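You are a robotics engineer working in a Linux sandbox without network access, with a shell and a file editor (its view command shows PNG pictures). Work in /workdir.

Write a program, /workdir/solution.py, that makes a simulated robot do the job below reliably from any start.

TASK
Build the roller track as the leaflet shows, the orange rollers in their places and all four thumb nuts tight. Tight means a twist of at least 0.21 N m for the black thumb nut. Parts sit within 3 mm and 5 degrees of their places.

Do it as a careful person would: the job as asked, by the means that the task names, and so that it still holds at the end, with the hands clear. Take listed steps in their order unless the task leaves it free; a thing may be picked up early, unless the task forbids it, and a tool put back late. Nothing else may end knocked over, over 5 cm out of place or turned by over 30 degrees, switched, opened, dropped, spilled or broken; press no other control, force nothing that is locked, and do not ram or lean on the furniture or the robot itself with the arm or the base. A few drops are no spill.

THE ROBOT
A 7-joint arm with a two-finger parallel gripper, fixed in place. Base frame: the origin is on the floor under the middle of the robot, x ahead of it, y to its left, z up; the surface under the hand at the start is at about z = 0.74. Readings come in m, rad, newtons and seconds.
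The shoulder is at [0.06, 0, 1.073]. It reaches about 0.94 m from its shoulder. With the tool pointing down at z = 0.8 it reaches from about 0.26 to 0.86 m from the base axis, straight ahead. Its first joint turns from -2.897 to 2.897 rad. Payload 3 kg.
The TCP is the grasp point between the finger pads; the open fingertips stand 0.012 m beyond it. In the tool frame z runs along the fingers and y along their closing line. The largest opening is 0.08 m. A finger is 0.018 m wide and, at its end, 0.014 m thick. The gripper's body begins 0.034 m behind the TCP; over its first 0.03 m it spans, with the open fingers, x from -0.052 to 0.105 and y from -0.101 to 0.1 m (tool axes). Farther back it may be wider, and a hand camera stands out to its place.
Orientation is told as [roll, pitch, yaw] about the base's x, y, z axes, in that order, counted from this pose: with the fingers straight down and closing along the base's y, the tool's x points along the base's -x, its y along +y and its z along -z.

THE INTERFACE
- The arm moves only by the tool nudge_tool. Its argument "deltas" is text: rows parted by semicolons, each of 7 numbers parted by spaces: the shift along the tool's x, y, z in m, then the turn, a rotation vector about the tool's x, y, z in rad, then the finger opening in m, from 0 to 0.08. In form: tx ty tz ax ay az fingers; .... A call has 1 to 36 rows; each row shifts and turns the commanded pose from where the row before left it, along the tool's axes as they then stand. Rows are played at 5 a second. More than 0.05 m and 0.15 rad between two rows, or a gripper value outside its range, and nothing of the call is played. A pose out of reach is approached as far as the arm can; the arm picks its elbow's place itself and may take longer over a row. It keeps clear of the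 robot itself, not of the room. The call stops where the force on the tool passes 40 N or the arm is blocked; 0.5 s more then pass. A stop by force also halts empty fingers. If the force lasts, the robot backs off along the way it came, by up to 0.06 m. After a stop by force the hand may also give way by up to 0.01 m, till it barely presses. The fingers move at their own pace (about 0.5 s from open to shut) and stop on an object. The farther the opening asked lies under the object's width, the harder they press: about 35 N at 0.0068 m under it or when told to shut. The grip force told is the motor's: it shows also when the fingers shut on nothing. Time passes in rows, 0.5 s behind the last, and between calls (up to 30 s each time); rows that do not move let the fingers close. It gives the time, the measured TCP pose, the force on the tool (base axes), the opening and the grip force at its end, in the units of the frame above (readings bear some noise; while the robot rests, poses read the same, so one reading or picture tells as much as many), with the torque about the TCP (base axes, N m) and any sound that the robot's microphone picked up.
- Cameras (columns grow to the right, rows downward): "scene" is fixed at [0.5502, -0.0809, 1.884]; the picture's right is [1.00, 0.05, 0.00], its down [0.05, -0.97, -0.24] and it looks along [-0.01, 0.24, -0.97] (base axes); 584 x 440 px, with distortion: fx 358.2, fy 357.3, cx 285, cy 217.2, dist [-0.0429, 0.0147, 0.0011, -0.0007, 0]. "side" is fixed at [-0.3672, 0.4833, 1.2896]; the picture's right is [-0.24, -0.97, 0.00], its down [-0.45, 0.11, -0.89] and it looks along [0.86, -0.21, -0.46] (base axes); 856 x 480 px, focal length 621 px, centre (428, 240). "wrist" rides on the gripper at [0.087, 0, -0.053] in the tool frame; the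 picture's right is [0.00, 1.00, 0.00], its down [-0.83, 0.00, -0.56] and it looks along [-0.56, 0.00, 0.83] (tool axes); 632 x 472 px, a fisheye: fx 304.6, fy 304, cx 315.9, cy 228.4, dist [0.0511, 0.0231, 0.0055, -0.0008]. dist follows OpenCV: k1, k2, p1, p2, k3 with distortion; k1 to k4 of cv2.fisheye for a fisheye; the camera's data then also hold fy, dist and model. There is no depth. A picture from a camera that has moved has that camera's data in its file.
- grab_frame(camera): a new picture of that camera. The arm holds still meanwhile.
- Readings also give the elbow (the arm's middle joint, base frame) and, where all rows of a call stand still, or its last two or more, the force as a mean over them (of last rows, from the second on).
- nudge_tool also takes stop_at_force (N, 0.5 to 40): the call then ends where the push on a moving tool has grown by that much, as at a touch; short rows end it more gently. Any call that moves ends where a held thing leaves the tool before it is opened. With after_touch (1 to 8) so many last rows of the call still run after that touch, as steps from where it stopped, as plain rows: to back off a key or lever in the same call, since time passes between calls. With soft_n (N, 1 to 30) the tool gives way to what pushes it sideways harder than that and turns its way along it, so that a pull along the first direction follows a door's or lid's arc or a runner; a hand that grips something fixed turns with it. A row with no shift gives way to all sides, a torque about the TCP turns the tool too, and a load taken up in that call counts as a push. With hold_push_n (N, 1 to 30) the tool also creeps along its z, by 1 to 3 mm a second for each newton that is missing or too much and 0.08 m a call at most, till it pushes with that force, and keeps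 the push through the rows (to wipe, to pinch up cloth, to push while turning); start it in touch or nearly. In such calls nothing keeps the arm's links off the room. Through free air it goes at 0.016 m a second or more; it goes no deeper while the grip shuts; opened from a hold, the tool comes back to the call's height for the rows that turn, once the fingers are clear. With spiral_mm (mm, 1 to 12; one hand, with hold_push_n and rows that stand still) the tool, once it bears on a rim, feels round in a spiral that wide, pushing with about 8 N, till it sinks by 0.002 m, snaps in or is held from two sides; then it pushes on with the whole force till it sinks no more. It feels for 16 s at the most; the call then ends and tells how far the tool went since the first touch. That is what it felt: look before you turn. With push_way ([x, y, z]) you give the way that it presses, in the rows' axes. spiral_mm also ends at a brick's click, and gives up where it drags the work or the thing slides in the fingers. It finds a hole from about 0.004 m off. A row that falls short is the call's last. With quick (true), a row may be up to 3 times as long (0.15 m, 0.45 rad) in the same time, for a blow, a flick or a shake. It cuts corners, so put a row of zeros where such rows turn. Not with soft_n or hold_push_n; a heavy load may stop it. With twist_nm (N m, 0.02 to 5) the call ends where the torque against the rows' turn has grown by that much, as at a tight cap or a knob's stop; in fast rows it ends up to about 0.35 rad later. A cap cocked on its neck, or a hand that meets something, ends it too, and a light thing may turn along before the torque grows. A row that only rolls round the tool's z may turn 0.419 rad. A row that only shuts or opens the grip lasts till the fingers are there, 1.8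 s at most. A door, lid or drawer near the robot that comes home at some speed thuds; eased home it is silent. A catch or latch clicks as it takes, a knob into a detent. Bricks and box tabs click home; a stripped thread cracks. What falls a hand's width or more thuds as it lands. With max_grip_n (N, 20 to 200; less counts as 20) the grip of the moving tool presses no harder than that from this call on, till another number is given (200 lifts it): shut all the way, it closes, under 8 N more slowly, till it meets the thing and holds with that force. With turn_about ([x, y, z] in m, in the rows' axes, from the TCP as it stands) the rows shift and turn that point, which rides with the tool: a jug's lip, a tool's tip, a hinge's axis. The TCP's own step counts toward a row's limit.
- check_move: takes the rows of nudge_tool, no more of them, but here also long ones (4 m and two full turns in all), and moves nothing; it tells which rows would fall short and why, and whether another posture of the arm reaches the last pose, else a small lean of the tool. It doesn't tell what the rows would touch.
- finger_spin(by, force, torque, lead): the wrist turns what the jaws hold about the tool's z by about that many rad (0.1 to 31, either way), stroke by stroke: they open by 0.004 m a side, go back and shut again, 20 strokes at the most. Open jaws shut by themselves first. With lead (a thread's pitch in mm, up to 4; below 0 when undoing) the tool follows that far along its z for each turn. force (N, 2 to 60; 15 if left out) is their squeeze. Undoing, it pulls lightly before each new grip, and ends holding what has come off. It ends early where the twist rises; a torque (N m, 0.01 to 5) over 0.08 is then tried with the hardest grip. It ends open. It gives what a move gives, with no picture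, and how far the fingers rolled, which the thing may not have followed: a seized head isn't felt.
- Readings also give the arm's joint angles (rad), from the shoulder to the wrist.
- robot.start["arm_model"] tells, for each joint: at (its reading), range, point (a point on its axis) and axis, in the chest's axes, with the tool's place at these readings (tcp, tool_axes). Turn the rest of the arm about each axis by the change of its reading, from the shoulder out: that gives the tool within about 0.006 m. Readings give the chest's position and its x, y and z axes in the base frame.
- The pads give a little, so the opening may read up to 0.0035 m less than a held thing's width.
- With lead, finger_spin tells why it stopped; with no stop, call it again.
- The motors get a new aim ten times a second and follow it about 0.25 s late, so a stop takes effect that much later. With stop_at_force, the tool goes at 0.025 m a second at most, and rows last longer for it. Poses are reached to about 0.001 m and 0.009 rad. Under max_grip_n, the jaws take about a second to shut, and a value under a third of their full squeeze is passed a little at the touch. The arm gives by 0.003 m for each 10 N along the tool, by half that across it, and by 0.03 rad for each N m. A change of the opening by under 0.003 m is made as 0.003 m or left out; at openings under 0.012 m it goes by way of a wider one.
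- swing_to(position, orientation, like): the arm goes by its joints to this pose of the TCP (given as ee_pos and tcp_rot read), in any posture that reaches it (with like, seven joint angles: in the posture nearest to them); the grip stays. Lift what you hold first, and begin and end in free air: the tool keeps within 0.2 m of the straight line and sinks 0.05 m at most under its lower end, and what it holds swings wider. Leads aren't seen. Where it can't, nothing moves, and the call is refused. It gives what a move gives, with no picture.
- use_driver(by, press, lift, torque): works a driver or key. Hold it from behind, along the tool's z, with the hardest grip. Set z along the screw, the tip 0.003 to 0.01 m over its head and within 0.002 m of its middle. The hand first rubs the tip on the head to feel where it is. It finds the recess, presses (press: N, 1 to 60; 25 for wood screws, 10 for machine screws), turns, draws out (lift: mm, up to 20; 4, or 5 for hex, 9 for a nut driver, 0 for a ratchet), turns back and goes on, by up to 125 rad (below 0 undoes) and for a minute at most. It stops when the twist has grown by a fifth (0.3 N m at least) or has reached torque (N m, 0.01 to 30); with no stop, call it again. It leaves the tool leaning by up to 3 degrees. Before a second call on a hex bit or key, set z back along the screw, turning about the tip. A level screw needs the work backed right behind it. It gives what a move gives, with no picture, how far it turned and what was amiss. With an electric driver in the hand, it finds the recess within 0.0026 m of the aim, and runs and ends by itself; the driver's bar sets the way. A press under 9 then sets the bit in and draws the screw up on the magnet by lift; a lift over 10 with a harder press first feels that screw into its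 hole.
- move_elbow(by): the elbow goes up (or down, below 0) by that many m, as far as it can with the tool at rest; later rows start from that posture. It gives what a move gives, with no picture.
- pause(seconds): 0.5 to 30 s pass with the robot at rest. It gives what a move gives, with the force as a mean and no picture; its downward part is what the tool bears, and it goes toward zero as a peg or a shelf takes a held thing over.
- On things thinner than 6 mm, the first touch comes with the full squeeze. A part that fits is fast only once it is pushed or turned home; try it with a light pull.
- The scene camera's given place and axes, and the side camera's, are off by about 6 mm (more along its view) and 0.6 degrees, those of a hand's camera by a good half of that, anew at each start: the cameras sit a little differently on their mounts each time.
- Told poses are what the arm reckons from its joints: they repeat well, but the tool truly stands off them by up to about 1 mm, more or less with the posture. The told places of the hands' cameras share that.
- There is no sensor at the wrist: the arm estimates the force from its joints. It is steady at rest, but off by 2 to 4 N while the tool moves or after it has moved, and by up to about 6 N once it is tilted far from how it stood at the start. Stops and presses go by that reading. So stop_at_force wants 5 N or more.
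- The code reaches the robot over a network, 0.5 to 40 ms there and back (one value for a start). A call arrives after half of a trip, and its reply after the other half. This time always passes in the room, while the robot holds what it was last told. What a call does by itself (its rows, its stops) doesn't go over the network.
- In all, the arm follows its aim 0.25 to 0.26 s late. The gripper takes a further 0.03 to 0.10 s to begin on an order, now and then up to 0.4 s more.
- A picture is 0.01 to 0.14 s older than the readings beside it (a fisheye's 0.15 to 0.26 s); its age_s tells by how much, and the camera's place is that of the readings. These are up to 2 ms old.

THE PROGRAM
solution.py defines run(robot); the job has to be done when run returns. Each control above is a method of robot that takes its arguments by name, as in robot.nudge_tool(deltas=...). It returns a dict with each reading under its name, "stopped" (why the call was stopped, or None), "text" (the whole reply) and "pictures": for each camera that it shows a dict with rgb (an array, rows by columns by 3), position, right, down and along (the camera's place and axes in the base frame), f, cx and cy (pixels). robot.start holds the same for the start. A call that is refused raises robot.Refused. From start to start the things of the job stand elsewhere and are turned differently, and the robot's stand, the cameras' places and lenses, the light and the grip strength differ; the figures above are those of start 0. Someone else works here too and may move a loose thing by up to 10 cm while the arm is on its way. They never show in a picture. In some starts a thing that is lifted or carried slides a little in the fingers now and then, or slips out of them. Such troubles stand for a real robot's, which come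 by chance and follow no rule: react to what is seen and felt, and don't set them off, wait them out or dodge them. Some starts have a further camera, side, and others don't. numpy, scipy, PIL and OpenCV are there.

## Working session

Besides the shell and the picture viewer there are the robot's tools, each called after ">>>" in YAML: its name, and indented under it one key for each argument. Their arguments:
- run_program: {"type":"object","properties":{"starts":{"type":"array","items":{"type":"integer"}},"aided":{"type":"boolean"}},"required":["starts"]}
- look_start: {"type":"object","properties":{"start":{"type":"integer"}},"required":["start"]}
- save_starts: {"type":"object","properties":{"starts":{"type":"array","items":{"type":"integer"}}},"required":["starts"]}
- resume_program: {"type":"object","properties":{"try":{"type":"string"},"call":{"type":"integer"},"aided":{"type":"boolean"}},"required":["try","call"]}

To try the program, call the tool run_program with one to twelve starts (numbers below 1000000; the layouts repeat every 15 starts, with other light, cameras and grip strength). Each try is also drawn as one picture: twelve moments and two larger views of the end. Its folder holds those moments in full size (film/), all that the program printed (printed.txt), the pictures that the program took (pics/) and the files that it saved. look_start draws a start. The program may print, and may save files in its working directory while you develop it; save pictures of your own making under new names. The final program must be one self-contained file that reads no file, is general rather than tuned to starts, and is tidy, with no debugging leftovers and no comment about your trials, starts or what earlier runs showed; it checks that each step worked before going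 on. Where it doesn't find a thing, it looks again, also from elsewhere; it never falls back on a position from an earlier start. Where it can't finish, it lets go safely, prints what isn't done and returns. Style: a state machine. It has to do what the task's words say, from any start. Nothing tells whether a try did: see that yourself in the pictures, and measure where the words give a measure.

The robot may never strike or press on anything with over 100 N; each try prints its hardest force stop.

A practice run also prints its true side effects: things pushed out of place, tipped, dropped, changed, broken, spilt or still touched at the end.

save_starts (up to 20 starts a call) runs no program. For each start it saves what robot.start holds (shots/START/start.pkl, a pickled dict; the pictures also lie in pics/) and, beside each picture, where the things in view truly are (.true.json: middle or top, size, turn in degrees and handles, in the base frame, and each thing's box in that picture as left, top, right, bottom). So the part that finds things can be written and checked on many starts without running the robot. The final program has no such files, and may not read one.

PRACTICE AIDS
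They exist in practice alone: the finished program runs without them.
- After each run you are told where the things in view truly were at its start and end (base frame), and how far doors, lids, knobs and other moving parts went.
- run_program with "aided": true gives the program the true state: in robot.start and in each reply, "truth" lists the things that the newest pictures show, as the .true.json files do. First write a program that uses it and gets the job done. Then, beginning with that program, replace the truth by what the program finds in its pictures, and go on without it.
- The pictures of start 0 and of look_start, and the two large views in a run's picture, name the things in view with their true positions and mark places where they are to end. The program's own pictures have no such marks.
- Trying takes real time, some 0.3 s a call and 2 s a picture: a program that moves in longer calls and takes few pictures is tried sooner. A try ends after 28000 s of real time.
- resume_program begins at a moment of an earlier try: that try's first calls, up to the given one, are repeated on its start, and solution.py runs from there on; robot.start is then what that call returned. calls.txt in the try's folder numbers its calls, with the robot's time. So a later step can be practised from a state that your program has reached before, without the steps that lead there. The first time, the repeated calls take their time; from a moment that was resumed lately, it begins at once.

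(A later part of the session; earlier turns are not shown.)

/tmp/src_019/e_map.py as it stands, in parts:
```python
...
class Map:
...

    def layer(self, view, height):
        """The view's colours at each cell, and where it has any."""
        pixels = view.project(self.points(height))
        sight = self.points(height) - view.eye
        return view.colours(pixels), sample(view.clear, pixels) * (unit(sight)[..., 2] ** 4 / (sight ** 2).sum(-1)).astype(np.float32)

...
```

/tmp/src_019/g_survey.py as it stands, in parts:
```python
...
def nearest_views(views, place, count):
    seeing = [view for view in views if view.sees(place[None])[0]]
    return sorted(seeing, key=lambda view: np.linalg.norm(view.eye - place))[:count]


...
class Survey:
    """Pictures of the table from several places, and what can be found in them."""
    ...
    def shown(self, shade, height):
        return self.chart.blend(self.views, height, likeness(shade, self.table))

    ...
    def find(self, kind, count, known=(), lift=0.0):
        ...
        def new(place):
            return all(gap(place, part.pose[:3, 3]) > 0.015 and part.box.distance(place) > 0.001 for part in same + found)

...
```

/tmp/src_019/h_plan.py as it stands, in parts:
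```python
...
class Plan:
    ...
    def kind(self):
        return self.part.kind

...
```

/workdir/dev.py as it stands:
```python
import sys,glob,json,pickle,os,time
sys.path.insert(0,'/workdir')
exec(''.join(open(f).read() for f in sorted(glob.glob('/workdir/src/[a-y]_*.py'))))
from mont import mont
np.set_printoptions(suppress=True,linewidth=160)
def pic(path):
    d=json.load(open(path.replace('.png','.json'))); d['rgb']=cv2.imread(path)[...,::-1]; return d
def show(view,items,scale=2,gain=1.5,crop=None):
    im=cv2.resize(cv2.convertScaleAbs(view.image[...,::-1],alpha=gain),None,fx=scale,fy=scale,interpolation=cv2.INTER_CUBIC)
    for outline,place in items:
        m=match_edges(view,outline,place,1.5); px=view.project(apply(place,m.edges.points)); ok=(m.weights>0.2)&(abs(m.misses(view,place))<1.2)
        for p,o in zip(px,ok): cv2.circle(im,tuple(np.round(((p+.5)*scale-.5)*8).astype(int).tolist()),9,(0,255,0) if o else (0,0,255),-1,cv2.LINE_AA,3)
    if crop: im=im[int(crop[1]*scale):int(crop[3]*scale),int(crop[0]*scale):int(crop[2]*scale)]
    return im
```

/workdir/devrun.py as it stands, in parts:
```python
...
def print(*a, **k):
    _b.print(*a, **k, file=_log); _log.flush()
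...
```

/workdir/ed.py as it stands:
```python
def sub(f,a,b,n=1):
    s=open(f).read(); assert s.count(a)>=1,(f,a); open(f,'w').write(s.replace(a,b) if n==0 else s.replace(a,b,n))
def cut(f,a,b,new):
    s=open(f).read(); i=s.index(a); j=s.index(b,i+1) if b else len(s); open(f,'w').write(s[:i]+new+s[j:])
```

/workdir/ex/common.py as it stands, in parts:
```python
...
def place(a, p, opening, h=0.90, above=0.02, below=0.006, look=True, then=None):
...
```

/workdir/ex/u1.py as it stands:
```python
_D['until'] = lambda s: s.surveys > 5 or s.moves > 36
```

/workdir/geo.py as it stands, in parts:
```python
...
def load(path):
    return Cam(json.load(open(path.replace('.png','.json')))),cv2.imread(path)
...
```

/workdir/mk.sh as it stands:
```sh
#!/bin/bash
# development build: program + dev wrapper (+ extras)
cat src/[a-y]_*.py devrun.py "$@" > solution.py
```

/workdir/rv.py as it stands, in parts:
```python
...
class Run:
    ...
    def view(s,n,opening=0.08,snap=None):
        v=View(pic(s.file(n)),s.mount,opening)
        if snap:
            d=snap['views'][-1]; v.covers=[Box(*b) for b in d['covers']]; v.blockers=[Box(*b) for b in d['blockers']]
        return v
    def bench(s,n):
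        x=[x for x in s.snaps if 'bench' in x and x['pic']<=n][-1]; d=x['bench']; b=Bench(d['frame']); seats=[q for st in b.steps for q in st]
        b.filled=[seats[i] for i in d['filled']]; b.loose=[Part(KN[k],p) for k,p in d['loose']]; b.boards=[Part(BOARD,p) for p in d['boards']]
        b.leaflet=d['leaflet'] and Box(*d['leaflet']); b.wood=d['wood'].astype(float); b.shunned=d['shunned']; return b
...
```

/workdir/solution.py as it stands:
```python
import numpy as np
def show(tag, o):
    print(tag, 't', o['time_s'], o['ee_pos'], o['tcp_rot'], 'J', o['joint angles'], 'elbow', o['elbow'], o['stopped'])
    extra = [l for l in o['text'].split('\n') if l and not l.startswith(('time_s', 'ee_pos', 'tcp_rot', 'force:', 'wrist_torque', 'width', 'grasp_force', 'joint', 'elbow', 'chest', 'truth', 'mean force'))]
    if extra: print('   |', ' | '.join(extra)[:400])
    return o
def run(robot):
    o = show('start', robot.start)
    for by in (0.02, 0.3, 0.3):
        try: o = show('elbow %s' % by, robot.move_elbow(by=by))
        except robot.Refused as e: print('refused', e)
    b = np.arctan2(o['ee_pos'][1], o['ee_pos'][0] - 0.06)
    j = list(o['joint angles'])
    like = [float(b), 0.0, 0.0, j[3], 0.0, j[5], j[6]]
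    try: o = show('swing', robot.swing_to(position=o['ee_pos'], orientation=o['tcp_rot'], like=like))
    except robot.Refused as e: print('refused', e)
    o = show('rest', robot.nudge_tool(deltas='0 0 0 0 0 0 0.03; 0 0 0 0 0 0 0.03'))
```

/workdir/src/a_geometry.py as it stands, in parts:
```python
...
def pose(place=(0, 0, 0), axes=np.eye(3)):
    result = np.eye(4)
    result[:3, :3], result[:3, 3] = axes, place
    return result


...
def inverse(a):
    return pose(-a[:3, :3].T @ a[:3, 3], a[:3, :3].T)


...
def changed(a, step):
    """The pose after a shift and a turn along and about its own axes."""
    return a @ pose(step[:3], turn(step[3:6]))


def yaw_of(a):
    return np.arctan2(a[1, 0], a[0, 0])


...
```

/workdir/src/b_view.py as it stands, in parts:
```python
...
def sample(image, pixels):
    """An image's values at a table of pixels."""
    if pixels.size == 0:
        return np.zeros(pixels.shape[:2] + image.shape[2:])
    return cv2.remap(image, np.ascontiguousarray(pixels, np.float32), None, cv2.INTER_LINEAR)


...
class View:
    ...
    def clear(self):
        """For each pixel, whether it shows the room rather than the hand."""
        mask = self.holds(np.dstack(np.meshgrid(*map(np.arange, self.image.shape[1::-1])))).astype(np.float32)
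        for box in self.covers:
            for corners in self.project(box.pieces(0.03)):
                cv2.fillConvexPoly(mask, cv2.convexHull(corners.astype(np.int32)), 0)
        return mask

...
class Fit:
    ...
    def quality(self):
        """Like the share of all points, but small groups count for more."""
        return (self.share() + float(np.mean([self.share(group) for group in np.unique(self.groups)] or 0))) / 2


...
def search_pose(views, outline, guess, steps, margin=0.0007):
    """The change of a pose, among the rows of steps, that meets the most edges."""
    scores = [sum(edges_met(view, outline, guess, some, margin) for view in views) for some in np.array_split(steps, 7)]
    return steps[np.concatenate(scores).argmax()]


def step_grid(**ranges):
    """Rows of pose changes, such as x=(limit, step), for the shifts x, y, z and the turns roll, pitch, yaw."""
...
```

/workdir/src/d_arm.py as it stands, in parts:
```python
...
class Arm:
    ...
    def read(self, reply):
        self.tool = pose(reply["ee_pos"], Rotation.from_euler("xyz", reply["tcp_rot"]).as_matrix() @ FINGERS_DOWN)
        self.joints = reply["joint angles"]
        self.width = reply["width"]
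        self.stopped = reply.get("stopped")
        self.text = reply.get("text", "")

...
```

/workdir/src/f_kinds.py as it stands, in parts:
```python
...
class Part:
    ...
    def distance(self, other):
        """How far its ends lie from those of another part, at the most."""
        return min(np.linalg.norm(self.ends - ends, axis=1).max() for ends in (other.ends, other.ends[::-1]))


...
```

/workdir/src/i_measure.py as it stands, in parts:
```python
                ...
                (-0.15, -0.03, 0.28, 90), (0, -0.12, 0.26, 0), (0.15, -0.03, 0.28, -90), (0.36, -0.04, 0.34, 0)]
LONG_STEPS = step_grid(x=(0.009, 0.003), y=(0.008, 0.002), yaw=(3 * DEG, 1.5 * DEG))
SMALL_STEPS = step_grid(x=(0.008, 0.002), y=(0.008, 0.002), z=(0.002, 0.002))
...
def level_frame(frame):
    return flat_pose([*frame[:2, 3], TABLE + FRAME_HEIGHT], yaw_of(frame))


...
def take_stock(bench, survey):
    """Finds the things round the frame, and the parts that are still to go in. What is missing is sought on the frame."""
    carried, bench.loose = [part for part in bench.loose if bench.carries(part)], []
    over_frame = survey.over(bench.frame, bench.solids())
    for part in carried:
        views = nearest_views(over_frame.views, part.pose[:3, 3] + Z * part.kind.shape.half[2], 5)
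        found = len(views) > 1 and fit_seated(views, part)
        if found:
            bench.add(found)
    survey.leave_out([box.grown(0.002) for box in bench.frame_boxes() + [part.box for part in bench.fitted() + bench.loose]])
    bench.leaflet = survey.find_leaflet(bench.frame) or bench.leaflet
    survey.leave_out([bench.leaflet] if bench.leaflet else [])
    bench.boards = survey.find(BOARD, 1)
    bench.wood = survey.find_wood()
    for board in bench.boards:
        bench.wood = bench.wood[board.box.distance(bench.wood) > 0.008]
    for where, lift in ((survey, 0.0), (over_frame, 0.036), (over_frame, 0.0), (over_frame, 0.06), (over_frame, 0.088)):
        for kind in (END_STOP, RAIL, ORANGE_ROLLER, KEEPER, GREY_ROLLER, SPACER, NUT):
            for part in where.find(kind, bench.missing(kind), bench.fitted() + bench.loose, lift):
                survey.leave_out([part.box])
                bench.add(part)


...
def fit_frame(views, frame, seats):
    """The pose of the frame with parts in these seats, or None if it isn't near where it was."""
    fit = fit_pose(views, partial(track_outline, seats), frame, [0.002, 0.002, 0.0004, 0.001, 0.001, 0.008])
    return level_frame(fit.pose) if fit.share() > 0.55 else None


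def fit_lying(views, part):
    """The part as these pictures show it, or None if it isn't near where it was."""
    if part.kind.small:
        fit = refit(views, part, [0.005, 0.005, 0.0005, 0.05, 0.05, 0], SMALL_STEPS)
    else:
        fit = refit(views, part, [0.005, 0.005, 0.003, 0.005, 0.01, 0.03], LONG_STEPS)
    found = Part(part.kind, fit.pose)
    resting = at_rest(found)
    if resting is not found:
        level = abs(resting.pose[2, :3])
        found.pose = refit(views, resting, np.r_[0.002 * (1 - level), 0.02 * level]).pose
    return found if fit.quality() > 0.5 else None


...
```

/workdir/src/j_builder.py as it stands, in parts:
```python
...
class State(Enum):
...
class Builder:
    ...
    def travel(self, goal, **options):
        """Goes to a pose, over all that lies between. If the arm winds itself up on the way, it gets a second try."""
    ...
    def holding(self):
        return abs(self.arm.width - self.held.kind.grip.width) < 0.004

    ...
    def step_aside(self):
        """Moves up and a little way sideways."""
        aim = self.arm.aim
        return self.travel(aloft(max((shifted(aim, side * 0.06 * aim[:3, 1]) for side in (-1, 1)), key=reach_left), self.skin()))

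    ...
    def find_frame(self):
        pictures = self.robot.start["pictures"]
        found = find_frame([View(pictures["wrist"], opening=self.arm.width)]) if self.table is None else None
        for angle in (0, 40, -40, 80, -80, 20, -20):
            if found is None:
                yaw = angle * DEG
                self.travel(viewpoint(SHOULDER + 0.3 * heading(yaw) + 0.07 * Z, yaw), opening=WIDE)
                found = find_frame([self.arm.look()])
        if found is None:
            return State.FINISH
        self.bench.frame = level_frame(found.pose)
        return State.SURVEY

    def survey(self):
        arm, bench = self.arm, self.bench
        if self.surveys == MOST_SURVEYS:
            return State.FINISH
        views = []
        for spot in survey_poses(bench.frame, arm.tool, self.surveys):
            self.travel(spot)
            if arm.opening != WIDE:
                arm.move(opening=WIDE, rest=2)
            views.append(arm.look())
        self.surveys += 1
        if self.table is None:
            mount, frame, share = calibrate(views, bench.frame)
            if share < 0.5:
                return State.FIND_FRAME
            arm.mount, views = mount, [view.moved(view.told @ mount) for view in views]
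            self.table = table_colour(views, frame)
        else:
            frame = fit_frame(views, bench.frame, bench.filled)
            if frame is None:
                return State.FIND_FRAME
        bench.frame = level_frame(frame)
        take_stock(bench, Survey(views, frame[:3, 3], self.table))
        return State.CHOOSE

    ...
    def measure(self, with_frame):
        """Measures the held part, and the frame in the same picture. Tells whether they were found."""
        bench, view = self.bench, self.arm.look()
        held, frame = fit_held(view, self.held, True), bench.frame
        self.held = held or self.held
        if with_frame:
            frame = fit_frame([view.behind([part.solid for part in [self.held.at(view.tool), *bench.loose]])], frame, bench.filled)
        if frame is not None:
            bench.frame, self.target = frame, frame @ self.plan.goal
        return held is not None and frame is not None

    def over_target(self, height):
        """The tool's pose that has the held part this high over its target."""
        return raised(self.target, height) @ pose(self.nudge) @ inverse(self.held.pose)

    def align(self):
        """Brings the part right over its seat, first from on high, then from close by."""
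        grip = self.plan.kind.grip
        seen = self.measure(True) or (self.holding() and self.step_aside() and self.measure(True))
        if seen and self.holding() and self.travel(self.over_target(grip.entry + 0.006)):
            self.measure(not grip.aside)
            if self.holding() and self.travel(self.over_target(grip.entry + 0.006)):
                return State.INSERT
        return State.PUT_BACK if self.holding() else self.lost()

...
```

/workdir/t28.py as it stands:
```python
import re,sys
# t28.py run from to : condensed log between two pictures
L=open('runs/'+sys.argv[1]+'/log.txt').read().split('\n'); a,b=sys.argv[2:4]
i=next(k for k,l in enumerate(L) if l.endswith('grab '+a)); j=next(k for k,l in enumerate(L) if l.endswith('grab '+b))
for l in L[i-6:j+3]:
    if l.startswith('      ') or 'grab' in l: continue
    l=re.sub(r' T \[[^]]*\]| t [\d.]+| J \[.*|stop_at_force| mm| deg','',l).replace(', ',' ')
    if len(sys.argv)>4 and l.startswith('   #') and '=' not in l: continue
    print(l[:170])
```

```bash
cd /workdir && export OMP_NUM_THREADS=1 && cat > e.py <<'E'
from ed import *
sub('src/i_measure.py','''def fit_lying(''','''def seek_frame(views, frame, seats):
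    """Like fit_frame, for a frame that may have been pushed some way."""
    step = search_pose(nearest_views(views, frame[:3, 3], 3), partial(track_outline, seats), frame, FRAME_STEPS, 0.0015)
    return fit_frame(views, changed(frame, step), seats)


def fit_lying(''')
sub('src/i_measure.py','LONG_STEPS =','FRAME_STEPS = step_grid(x=(0.03, 0.003), y=(0.03, 0.003), yaw=(9 * DEG, 1.5 * DEG))\nLONG_STEPS =')
sub('src/j_builder.py','frame = fit_frame(views, bench.frame, bench.filled)','frame = seek_frame(views, bench.frame, bench.filled)')
sub('src/j_builder.py','''        if found is None:
            return State.FINISH
        self.bench.frame = level_frame(found.pose)
        return State.SURVEY
''','''        if found:
            self.bench.frame = level_frame(found.pose)
        return State.FINISH if found is None and self.table is None else State.SURVEY
''')
sub('src/j_builder.py','Tells whether they were found."""','Tells for each whether all is well."""')
sub('src/j_builder.py','return held is not None and frame is not None','return held is not None, frame is not None')
cut('src/j_builder.py','        seen = self.measure(True) or','        return State.PUT_BACK if self.holding()','''        seen = all(self.measure(True)) or (self.holding() and self.step_aside() and all(self.measure(True)))
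        if seen and self.holding() and self.travel(self.over_target(grip.entry + 0.006)):
            _, in_place = self.measure(not grip.aside)
            if in_place and self.holding() and self.travel(self.over_target(grip.entry + 0.006)):
                return State.INSERT
''')
E
python3 e.py; cat > t41.py <<'E'
from rv import *
rng=np.random.default_rng(0)
for name in sys.argv[1:]:
    R=Run(name)
    for x in [x for x in R.snaps if x['fn']=='survey'][1:]:
        out=[]; vs=[R.view(n) for n in range(x['pic']-9,x['pic']+1)]; b=R.bench(x['pic']); t=time.time()
        for amp in (0,1,1):
            g=changed(b.frame,amp*rng.uniform(-1,1,6)*[.025,.025,0,0,0,.13]); f=seek_frame(vs,g,b.filled)
            D=None if f is None else inverse(b.frame)@f
            out.append(None if f is None else '%s %.1f'%(np.round(D[:2,3]*1e3,1),yaw_of(D)/DEG))
        print(name,x['pic'],len(b.filled),out,'%.0f s'%((time.time()-t)/3),flush=True)
E
python3 t41.py 019_start15 019_start16 019_start18 & python3 t41.py 019_start24 018_start13; wait
```

```text
019_start24 143 17 ['[ 0. -0.] 0.0', '[ 0. -0.] 0.0', '[ 0. -0.] 0.0'] 5 s
019_start15 162 18 ['[ 0. -0.] -0.0', '[ 0. -0.] -0.0', '[ 0. -0.] 0.0'] 5 s
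019_start16 135 14 ['[-0.  0.] -0.0', '[0. 0.] 0.0', '[0. 0.] 0.0'] 4 s
019_start24 164 18 ['[ 0. -0.] -0.0', '[ 0. -0.] 0.0', '[ 0. -0.] -0.0'] 4 s
019_start18 113 13 ['[-0. -0.] 0.0', '[ 0. -0.] 0.0', '[-0. -0.] -0.0'] 4 s
018_start13 84 8 ['[-0. -0.] 0.0', '[-0. -0.] 0.0', '[-0. -0.] 0.0'] 4 s
018_start13 145 15 ['[-0.  -0.1] 0.0', '[-0.  -0.1] 0.0', '[-0.  -0.1] 0.0'] 4 s
```

```bash
cd /workdir && export OMP_NUM_THREADS=1 && cat t36.py; grep -A22 "   mount" runs/019_start18/log.txt | grep "spacer\|nut" | head -14;  grep -A22 "   mount" runs/014_start*/log.txt 2>/dev/null| head -3; python3 - <<'E'
import json,glob
T=json.load(open(glob.glob('shots/3/pics/*scene*.true.json')[0]))
print([(t['name'],t['centre']) for t in (T if isinstance(T,list) else T['things']) if 'spacer' in t['name']])
E
```

```text
from rv import *
# redo the surveys of a run offline: t36.py run [which ...]
R=Run(sys.argv[1]); sv=[x for x in R.snaps if x['fn']=='survey']
for i in map(int,sys.argv[2:]):
    x=sv[i]; n=x['pic']; vs=[R.view(k) for k in range(n-9,n+1)]; t0=time.time()
    b=R.bench(n); old=b.loose
    prev=[y for y in R.snaps if 'bench' in y and y['pic']<n-9]
    b.loose=[Part(KN[k],p) for k,p in prev[-1]['bench']['loose']] if prev and not os.environ.get('FORGET') else []
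    if os.environ.get('UNFILL'): b.filled=b.filled[:-int(os.environ['UNFILL'])]
    nf=len(b.filled); take_stock(b,Survey(vs,b.frame[:3,3],x['table']))
    print(sys.argv[1],i,'%.0fs'%(time.time()-t0),'filled',nf,len(b.filled),'old',len(old),'new',[(p.kind.name[-6:],*np.round(p.pose[:3,3]*1e3).astype(int).tolist()) for p in b.loose if not any(p.covers(q) for q in old)],'gone',[q.kind.name for q in old if not any(p.covers(q) for p in b.loose)])
      spacer [0.4155 0.2098 0.751 ] yaw 0 slant 0
      spacer [0.5166 0.0961 0.751 ] yaw -0 slant 0
      spacer [0.0021 0.7877 0.749 ] yaw 134 slant 90
      spacer [0.3005 0.3958 0.759 ] yaw 0 slant 0
      thumb nut [0.4821 0.1407 0.749 ] yaw -0 slant 0
      thumb nut [0.3532 0.2858 0.749 ] yaw 120 slant 0
      thumb nut [0.3351 0.3423 0.757 ] yaw -0 slant 0
      thumb nut [0.4485 0.2446 0.757 ] yaw 0 slant 0
      spacer [0.3819 0.3252 0.759 ] yaw 0 slant 0
      thumb nut [0.3531 0.2861 0.749 ] yaw 0 slant 0
      thumb nut [0.4822 0.1405 0.749 ] yaw 0 slant 0
      thumb nut [0.335  0.3423 0.757 ] yaw -0 slant 0
      thumb nut [0.4485 0.2445 0.757 ] yaw -0 slant 0
   plan spacer from [0.3819 0.3252 0.759 ] to [-0.119 -0.103  0.017] offset -0 tilt -0 short 7
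[('white spacer', [0.301, 0.395, 0.759]), ('white spacer', [0.416, 0.209, 0.751]), ('white spacer', [0.383, 0.325, 0.759])]
```

```bash
cd /workdir && export OMP_NUM_THREADS=1 && cat > t42.py <<'E'
from rv import *
import rv
# candidates for small parts in the first survey: score, quality, accepted
name=sys.argv[1]; R=Run(name); x=[x for x in R.snaps if x['fn']=='survey'][0]; n=x['pic']; vs=[R.view(k) for k in range(n-9,n+1)]
b=R.bench(n); b.loose=[]; S=Survey(vs,b.frame[:3,3],x['table'])
om=Map.matches; of=Survey.fit; last={}
def m(s,*a,**k):
    out=om(s,*a,**k); last.clear(); last.update({tuple(p[:2,3]):sc for sc,p in out}); return out
def f(s,kind,rough):
    out=of(s,kind,rough)
    if kind.small: print(kind.name,np.round(rough[:2,3],3),'score %.2f'%last[tuple(rough[:2,3])],'q %.2f'%(out.quality() if out else 0),'views',len(nearest_views(s.views,rough[:3,3],5)))
    return out
Map.matches=m; Survey.fit=f
take_stock(b,S)
cv2.imwrite('v/rv.png',np.hstack([(a[::-1]*255).astype(np.uint8) for a in (S.top,S.shown(TABLE_SHADE,TABLE),Survey(vs,b.frame[:3,3],x['table']).shown(WHITE_SHADE,TABLE+.02))]))
E
python3 t42.py 019_start18
```

```text
spacer [0.416 0.209] score 0.72 q 0.85 views 5
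spacer [0.515 0.098] score 0.70 q 0.87 views 5
spacer [0.011 0.788] score 0.66 q 0.79 views 2
spacer [0.299 0.395] score 0.60 q 0.94 views 5
thumb nut [0.482 0.143] score 0.80 q 0.98 views 5
thumb nut [0.353 0.287] score 0.78 q 0.89 views 5
thumb nut [0.332 0.341] score 0.65 q 1.00 views 5
thumb nut [0.449 0.245] score 0.64 q 0.96 views 5
```

View /workdir/v/rv.png

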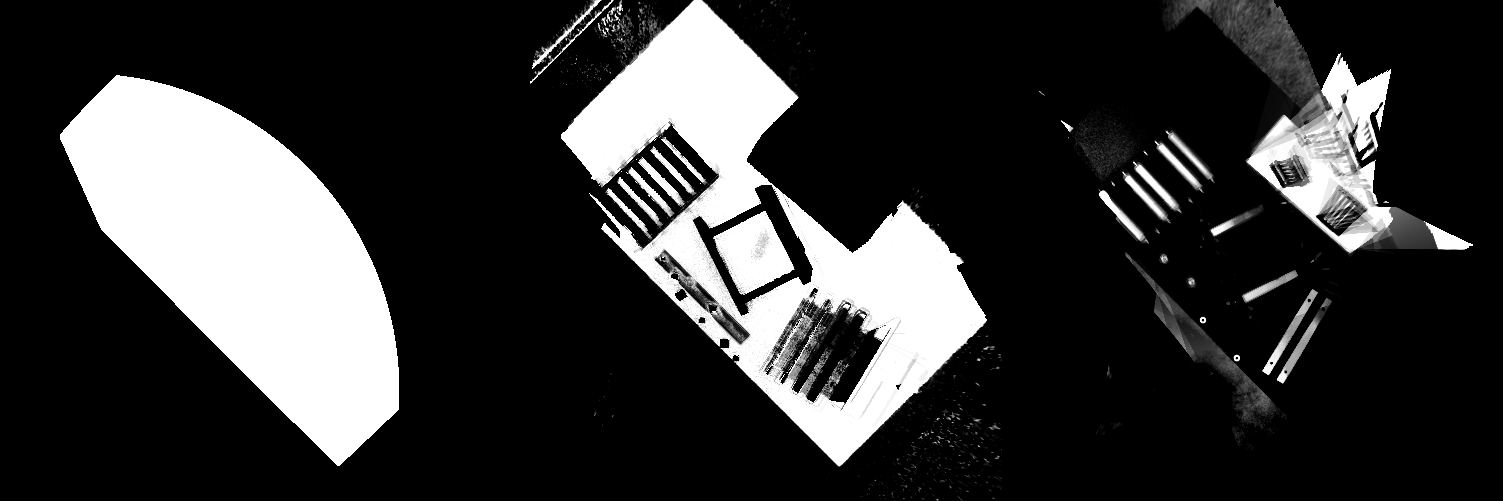

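```bash
cd /workdir && cat > e.py <<'E'
from ed import *
sub('src/e_map.py','''    def layer(self''','''    def value(self, values, place):
        return sample(np.float32(values), np.array([[(place[:2] - self.corner) / self.cell]]))[0, 0]

    def layer(self''')
sub('src/g_survey.py','''            return all(gap(place, part.pose[:3, 3]) > 0.015 and part.box.distance(place) > 0.001 for part in same + found)''','''            free = all(gap(place, part.pose[:3, 3]) > 0.015 and part.box.distance(place) > 0.001 for part in same + found)
            return free and self.chart.value(self.top, place) > 0.5''')
E
python3 e.py; OMP_NUM_THREADS=1 python3 t42.py 019_start18 | head -6; python3 t28.py 019_start16 66 78 s | cut -c1-170; python3 t28.py 019_start26 73 84 s | cut -c1-170
```

```text
spacer [0.416 0.209] score 0.72 q 0.85 views 5
spacer [0.515 0.098] score 0.70 q 0.87 views 5
spacer [0.011 0.788] score 0.66 q 0.79 views 2
spacer [0.299 0.395] score 0.60 q 0.94 views 5
spacer [0.38  0.326] score 0.56 q 0.91 views 5
thumb nut [0.482 0.143] score 0.80 q 0.98 views 5
   fit_seated @65 OK q 1.00 n 160:1.0 38:1.0 [0.9 -0.5 0.2; -0.0 -0.0 -0.0]
== CHOOSE 
   plan end stop from [0.93   0.0673 0.7835] to [0.149  0.     0.0095] offset 98 tilt -28 short 0
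== INSPECT end stop
   fit_lying @66 OK q 0.93 0.93 n 60:0.9 44:1.0 [3.2 1.0 -0.0; 0.0 0.0 -0.1]
== GRASP end stop
   #193  1 =8.0 [0.8848 -0.0163 0.8091] [-0.004 -0.487 1.097] F [0.4 1.8 1.2] w 0.0241 0.1 
   fit_held @67 OK q 0.50 0.93 n 44:0.9 [-1.6 0.3 -2.0; -0.0 0.8 -0.0] [-1.6 0.3 -2.0; -0.0 0.8 -0.0]
== CARRY end stop
== ALIGN end stop
   fit_held @68 OK q 0.79 0.78 n 44:0.8 [-1.0 -0.0 -0.0; 0.0 -0.0 0.0] [-1.2 -0.0 0.0; 0.0 -0.0 0.0]
   fit_frame @68 OK q 0.96 n 112:1.0 20:1.0 12:1.0 96:0.8 167:1.0 [0.2 0.1 0.0; 0.0 0.0 0.0]
   fit_held @69 OK q 0.75 0.95 n 60:1.0 44:0.9 [4.9 -0.0 4.9; -0.0 -2.6 0.0] [4.9 -0.0 4.9; -0.0 -2.6 0.0]
   fit_frame @69 OK q 0.83 n 58:1.0 17:1.0 12:0.4 64:0.8 120:0.8 [0.0 -0.3 0.0; 0.0 0.0 -0.1]
== INSERT end stop
   #202  9 =14.0 [0.6628 0.2347 0.8386] [0.003 -0.459 0.775] F [-1.0 0.1 -0.5] w 0.0079 23.3 
   fit_held @70 OK q 0.94 0.88 n 60:1.0 44:0.9 [-0.4 0.0 0.0; -0.0 0.0 -0.0] [-3.4 0.0 -0.0; 0.0 -0.0 -0.0]
   #205  5 =7.0 [0.6629 0.2344 0.8288] [0.001 -0.459 0.775] F [-0.8 1.2 1.2] w 0.0079 23.4 STOP
== RELEASE end stop
== CHECK end stop
   fit_seated @72 OK q 0.66 n 80:0.7 73:0.6 [-2.6 -0.3 6.6; -0.0 -1.2 -0.3]
!! unseated end stop @72
== CHOOSE 
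   plan end stop from [0.7327 0.303  0.8011] to [0.149  0.     0.0095] offset 30 tilt -0 short 0
== INSPECT end stop
   fit_lying @73 OK q 0.71 n 60:0.9 26:0.4 [-3.4 0.4 -3.6; 0.0 0.0 0.3]
== GRASP end stop
   #215  1 =8.0 [0.7081 0.28 0.8211] [0.002 -0.019 0.772] F [-0.2 -0.7 1.0] w 0.0238 0.1 
   fit_held @74 OK q 0.61 0.64 n 38:0.9 16:0.2 [-1.0 0.4 0.0; -0.0 0.0 0.1] [-1.8 0.4 -0.4; -0.0 2.7 0.0]
== CARRY end stop
== ALIGN end stop
   fit_held @75 OK q 0.69 0.95 n 40:1.0 36:0.9 [-1.6 -0.0 -0.9; -0.0 3.8 -0.2] [-1.6 -0.0 -0.9; -0.0 3.8 -0.2]
   fit_frame @75 OK q 0.95 n 142:1.0 5:1.0 26:0.8 64:0.9 179:1.0 [-0.3 0.9 0.0; 0.0 0.0 0.1]
   fit_held @76 OK q 0.92 0.95 n 41:1.0 36:0.9 [-0.1 -0.1 -0.0; 0.0 -0.0 -0.1] [-0.1 -0.1 -0.8; 0.0 0.1 -0.0]
   fit_frame @76 OK q 0.81 n 90:1.0 3:0.8 6:0.0 64:0.9 118:0.9 [-0.3 -0.3 0.0; 0.0 0.0 0.0]
== INSERT end stop
   #224  8 =14.0 [0.7139 0.2858 0.8353] [0.004 -0.066 0.78] F [-0.1 -0.9 0.4] w 0.0079 22.9 
   fit_held @77 OK q 0.93 0.94 n 40:0.9 36:1.0 [-0.0 -0.1 -0.0; -0.0 -0.0 -0.0] [-0.0 -0.0 -0.1; -0.0 0.2 -0.0]
   #227  5 =7.0 [0.714 0.2856 0.8194] [0.004 -0.069 0.78] F [-1.8 -1.7 0.1] w 0.0079 23.0 
== RELEASE end stop
== CHECK end stop
   fit_lying @72 OK q 0.99 0.91 n 60:1.0 46:1.0 [0.4 0.4 0.0; -0.0 -0.0 -0.0]
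== GRASP end stop
   #224  1 =8.0 [0.7682 0.0761 0.8089] [0.002 0.0 0.766] F [-0.8 -0.1 0.5] w 0.0244 0.0 
   fit_held @73 OK q 0.94 1.00 n 36:1.0 36:1.0 [-0.7 0.1 -0.0; -0.0 -0.0 -0.0] [-0.7 0.0 -1.3; -0.0 0.0 -0.0]
== CARRY end stop
== ALIGN end stop
   fit_held @74 OK q 0.99 0.99 n 36:1.0 36:1.0 [-0.0 -0.0 -0.0; -0.0 -0.0 0.0] [0.0 -0.1 -1.5; -0.0 0.1 0.0]
   fit_frame @74 OK q 0.92 n 120:1.0 17:1.0 27:0.6 64:1.0 187:0.9 [-0.0 0.5 0.0; 0.0 0.0 -0.0]
   fit_held @75 OK q 0.83 0.92 n 36:0.9 36:1.0 [-0.1 0.1 -0.0; 0.0 0.0 0.0] [-0.0 -0.1 -1.6; 0.0 0.1 -0.0]
   fit_frame @75 OK q 0.78 n 86:0.7 15:0.9 6:0.0 64:1.0 136:0.9 [0.1 -0.3 0.0; 0.0 0.0 0.0]
== INSERT end stop
   #233  9 =14.0 [0.6397 0.3373 0.8369] [-0.004 0.001 0.761] F [0.0 -1.5 -0.6] w 0.0079 24.4 
   fit_held @76 OK q 0.82 0.88 n 36:1.0 36:0.8 [0.1 0.0 -0.0; -0.0 -0.0 -0.0] [0.2 -0.2 -1.3; 0.0 -0.1 -0.0]
   #236  5 =7.0 [0.6395 0.337 0.8202] [-0.002 0.001 0.761] F [0.8 -2.2 -1.2] w 0.0079 25.4 
== RELEASE end stop
== CHECK end stop
   fit_seated @78 OK q 0.86 n 80:0.9 40:0.8 [0.4 0.1 1.5; 0.3 0.3 -0.0]
!! unseated end stop @78
== CHOOSE 
   plan end stop from [0.6617 0.3584 0.796 ] to [0.149  0.     0.0095] offset 30 tilt -0 short 0
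== INSPECT end stop
   fit_lying @79 OK q 0.89 n 60:0.9 34:0.9 [-0.5 0.1 0.9; 0.2 0.3 -0.1]
== GRASP end stop
   #247  1 =8.0 [0.6395 0.3373 0.8225] [0.007 0.012 0.76] F [-0.8 -0.2 0.0] w 0.0239 0.2 
   fit_held @80 OK q 0.60 0.89 n 38:1.0 36:0.8 [-0.0 -0.0 -4.5; -0.0 -1.1 0.1] [-0.0 -0.0 -4.5; -0.0 -1.1 0.1]
== CARRY end stop
== ALIGN end stop
   fit_held @81 OK q 0.97 1.00 n 38:1.0 36:1.0 [0.1 0.0 0.0; 0.0 0.0 -0.0] [0.2 0.0 -0.1; 0.0 0.6 -0.0]
   fit_frame @81 OK q 0.92 n 123:1.0 18:0.9 27:0.9 83:0.8 202:0.9 [-0.0 0.4 0.0; 0.0 0.0 -0.0]
   fit_held @82 OK q 0.97 0.99 n 38:1.0 36:1.0 [-0.1 0.0 0.0; 0.0 0.0 -0.0] [0.1 0.0 0.1; 0.0 0.5 -0.0]
   fit_frame @82 OK q 0.82 n 89:1.0 16:0.9 6:0.0 64:0.9 138:0.9 [-0.1 -0.2 0.0; 0.0 0.0 0.0]
== INSERT end stop
   #256  8 =14.0 [0.6396 0.3378 0.8428] [-0.002 0.019 0.759] F [-0.7 -0.6 -0.7] w 0.0079 24.9 
   fit_held @83 OK q 0.93 0.92 n 38:1.0 36:0.9 [0.0 0.0 0.0; 0.0 0.0 -0.0] [0.1 0.0 0.4; 0.0 0.3 -0.0]
   #259  5 =7.0 [0.6396 0.3371 0.8249] [-0.002 0.019 0.761] F [-0.1 -0.3 -1.5] w 0.0079 24.6 
== RELEASE end stop
== CHECK end stop
```

```bash
cd /workdir && grep -l "carry>SURVEY\|align>SURVEY\|insert>SURVEY" runs/01[5-9]_*/log.txt; for f in $(grep -l "carry>SURVEY\|align>SURVEY\|insert>SURVEY" runs/01[5-9]_*/log.txt); do grep -B16 "carry>SURVEY\|align>SURVEY\|insert>SURVEY" $f | grep -v "grab\|== GRASP\|== INSP" | sed -E 's/ T \[[^]]*\]//' | cut -c1-150 | tail -n 24; echo; done
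```

```text
runs/017_start0/log.txt
runs/017_start3/log.txt
runs/017_start8/log.txt
runs/018_start13/log.txt
   plan keeper from [0.7581 0.1042 0.757 ] to [-0.009 -0.103  0.003] offset 45 tilt -10 short 13
   #216  17  t 336.4 [0.798, 0.1255, 0.823] [0.0, -0.173, -2.653] F [-0.7, 0.3, 0.7] w 0.0323 0.1 
   fit_lying @74 OK q 1.00 1.00 n 80:1.0 8:1.0 32:1.0 [-0.2 -0.1 -0.0 mm; 0.0 -0.0 -0.1 deg]
   #218  4  t 337.9 [0.7979, 0.1252, 0.7935] [0.0, -0.173, -2.653] F [0.4, -0.5, -2.0] w 0.0323 0.2 
   #219  1 stop_at_force=8.0 t 339.7 [0.7977, 0.1254, 0.7634] [0.0, -0.173, -2.653] F [0.1, 0.8, -1.4] w 0.0323 0.1 
   #220  1  t 340.6 [0.7976, 0.1253, 0.7633] [0.0, -0.174, -2.651] F [0.0, 0.9, -1.5] w 0.0215 34.7 
   fit_held @75 OK q 0.99 1.00 n 71:1.0 8:1.0 32:1.0 [0.5 -0.0 0.1 mm; -0.0 0.0 -0.3 deg] [0.3 -0.0 0.4 mm; -0.0 0.0 -0.4 deg]
== CARRY keeper
   #222  2  t 341.8 [0.7977, 0.1247, 0.7832] [-0.002, -0.171, -2.653] F [-0.8, 0.9, -2.5] w 0.0215 34.9 
   #223  36  t 343.0 [0.7973, 0.1257, 0.8784] [-0.002, -0.173, -2.653] F [0.3, -0.8, -0.4] w 0.0 23.7 STOP
      | stopped in row 4: the held thing left the tool; the commanded pose is now the measured one
   #224  1  t 343.9 [0.7974, 0.1257, 0.8787] [0.0, -0.173, -2.653] F [0.1, -0.7, -0.3] w 0.032 0.0 
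!! carry>SURVEY keeper @75

   #361  18  t 524.5 [0.7904, 0.07, 0.8272] [0.002, -0.004, 1.023] F [-0.8, 1.9, -1.6] w 0.0343 0.0 
   #362  4  t 525.9 [0.7912, 0.0706, 0.8271] [0.002, -0.004, 1.023] F [-0.9, 1.4, -1.6] w 0.0343 0.1 
   #363  4  t 527.2 [0.7912, 0.0706, 0.8271] [0.002, -0.004, 1.023] F [-0.8, 1.5, -1.7] w 0.0343 0.1 
   fit_lying @119 OK q 0.99 0.98 n 78:1.0 8:1.0 32:1.0 [0.1 0.6 0.0 mm; -0.0 -0.0 0.0 deg]
   #365  4  t 528.6 [0.7904, 0.0714, 0.7978] [0.002, -0.004, 1.023] F [-1.1, 0.4, -0.2] w 0.0343 0.1 
   #366  1 stop_at_force=8.0 t 530.3 [0.7909, 0.0714, 0.7684] [0.0, -0.004, 1.023] F [0.1, 1.4, 1.4] w 0.0343 0.1 
   #367  1  t 531.2 [0.791, 0.0714, 0.7682] [0.0, -0.003, 1.024] F [0.0, 1.5, 1.3] w 0.0214 35.1 
   fit_held @120 OK q 0.98 0.95 n 40:1.0 16:0.9 [-0.1 0.3 0.0 mm; -0.0 0.0 0.1 deg] [-0.2 0.3 -0.1 mm; -0.0 0.4 0.1 deg]
== CARRY rail
   #369  2  t 532.3 [0.7904, 0.0715, 0.7876] [0.002, -0.002, 1.022] F [-0.2, 2.2, -2.2] w 0.0214 34.8 
   #370  18  t 534.0 [0.7764, 0.1149, 0.8791] [0.005, 0.0, 1.152] F [0.1, 0.3, -1.8] w 0.0 24.4 STOP
      | stopped in row 6: the held thing left the tool; the commanded pose is now the measured one
   #371  1  t 534.9 [0.7764, 0.1145, 0.8792] [0.005, 0.0, 1.152] F [0.5, 0.3, -2.0] w 0.034 0.0 
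!! carry>SURVEY rail @120

== CHOOSE 
   plan rail from [0.6356 0.0917 0.76  ] to [-0.009 -0.103  0.034] offset 30 tilt -0 short 0
   #458  20  t 647.0 [0.6131, 0.0723, 0.8284] [-0.002, 0.002, 0.705] F [-0.7, 0.7, 1.4] w 0.0343 0.1 
   fit_lying @149 OK q 1.00 0.97 n 76:1.0 8:1.0 32:1.0 [0.2 0.6 0.0 mm; 0.0 0.0 -0.2 deg]
   #460  4  t 648.6 [0.6122, 0.0726, 0.7988] [-0.001, 0.002, 0.707] F [-1.1, -1.0, 1.1] w 0.0343 0.1 
   #461  1 stop_at_force=8.0 t 650.4 [0.6126, 0.0726, 0.7679] [-0.003, 0.002, 0.705] F [0.7, 0.8, 0.4] w 0.0343 0.0 
   #462  1  t 651.3 [0.6127, 0.0725, 0.7686] [-0.002, 0.002, 0.705] F [0.5, 0.7, 0.6] w 0.0215 32.4 
   fit_held @150 OK q 0.94 0.95 n 56:0.9 26:1.0 [-0.6 0.0 -0.0 mm; -0.0 0.0 0.0 deg] [-0.6 0.0 -0.0 mm; -0.0 0.0 0.0 deg]
== CARRY rail
   #464  2  t 652.7 [0.6122, 0.0729, 0.7881] [-0.003, 0.002, 0.705] F [0.3, -0.6, -1.4] w 0.0 22.5 STOP
      | stopped in row 2: the held thing left the tool; the commanded pose is now the measured one
   #465  1  t 653.6 [0.6122, 0.0728, 0.7881] [-0.003, 0.002, 0.705] F [0.2, -0.7, -1.4] w 0.0339 0.0 
!! carry>SURVEY rail @150

   #214  4  t 326.9 [0.7774, 0.1882, 0.7926] [0.003, 0.002, 0.522] F [0.7, -0.3, 2.2] w 0.0318 0.0 
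   #215  1 stop_at_force=8.0 t 328.6 [0.7767, 0.1878, 0.7626] [0.003, 0.002, 0.522] F [-0.8, 2.1, 2.4] w 0.0318 0.1 
   #216  1  t 329.5 [0.7766, 0.1878, 0.7624] [0.003, 0.002, 0.522] F [-0.9, 2.0, 2.5] w 0.0215 41.0 
   fit_held @74 OK q 0.90 0.90 n 45:1.0 16:0.8 [-0.0 0.2 -0.0 mm; -0.0 -0.0 -0.2 deg] [0.0 0.2 0.2 mm; -0.0 -0.2 -0.2 deg]
== CARRY keeper
   #218  2  t 330.6 [0.7767, 0.1879, 0.7828] [0.003, 0.002, 0.522] F [0.7, 0.9, 0.9] w 0.0215 40.9 
   #219  23  t 331.7 [0.7771, 0.188, 0.8767] [0.003, 0.002, 0.522] F [-1.0, -1.4, 1.4] w 0.0 31.8 STOP
      | stopped in row 4: the held thing left the tool; the commanded pose is now the measured one
   #220  1  t 332.6 [0.7772, 0.1881, 0.8771] [0.003, 0.0, 0.522] F [-0.8, -1.0, 1.7] w 0.032 0.1 
!! carry>SURVEY keeper @74
--
   plan rail from [0.8803 0.0736 0.76  ] to [-0.009  0.103  0.034] offset 31 tilt -10 short 0
   #401  22  t 613.7 [0.8529, 0.0584, 0.8277] [0.002, -0.173, 0.522] F [-1.3, 0.6, 2.9] w 0.0343 0.0 
   fit_lying @134 OK q 0.99 0.99 n 74:1.0 8:1.0 30:1.0 [0.2 0.7 -0.0 mm; 0.0 0.0 -0.0 deg]
   #403  4  t 615.2 [0.8526, 0.0596, 0.7979] [0.002, -0.173, 0.522] F [-0.7, 2.9, 2.4] w 0.0343 0.0 
   #404  1 stop_at_force=8.0 t 616.9 [0.8529, 0.0591, 0.7679] [0.002, -0.174, 0.522] F [-1.0, 3.4, 2.4] w 0.0343 0.0 
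   #405  1  t 617.8 [0.8529, 0.0591, 0.7678] [0.002, -0.174, 0.522] F [-1.3, 3.2, 2.7] w 0.0213 40.6 
   fit_held @135 OK q 0.93 0.93 n 65:1.0 8:1.0 32:0.8 [-0.0 0.2 -0.0 mm; -0.0 -0.0 -0.2 deg] [-0.0 0.2 -0.0 mm; -0.0 -0.0 -0.2 deg]
== CARRY rail
   #407  2  t 618.9 [0.8527, 0.0592, 0.7875] [0.002, -0.173, 0.522] F [1.1, 2.3, 1.7] w 0.0213 40.6 
   #408  23  t 620.4 [0.8446, 0.0743, 0.8786] [0.0, -0.175, 0.604] F [-1.2, 2.0, 2.2] w 0.0 29.4 STOP
      | stopped in row 5: the held thing left the tool; the commanded pose is now the measured one
   #409  1  t 621.4 [0.8446, 0.0746, 0.8788] [0.0, -0.175, 0.604] F [-1.3, 1.4, 2.2] w 0.034 0.1 
!! carry>SURVEY rail @135
```

```bash
cd /workdir
./mk.sh ex/u1.py && python3 -c "import ast;ast.parse(open('solution.py').read())"
```

```text
(no output)
```

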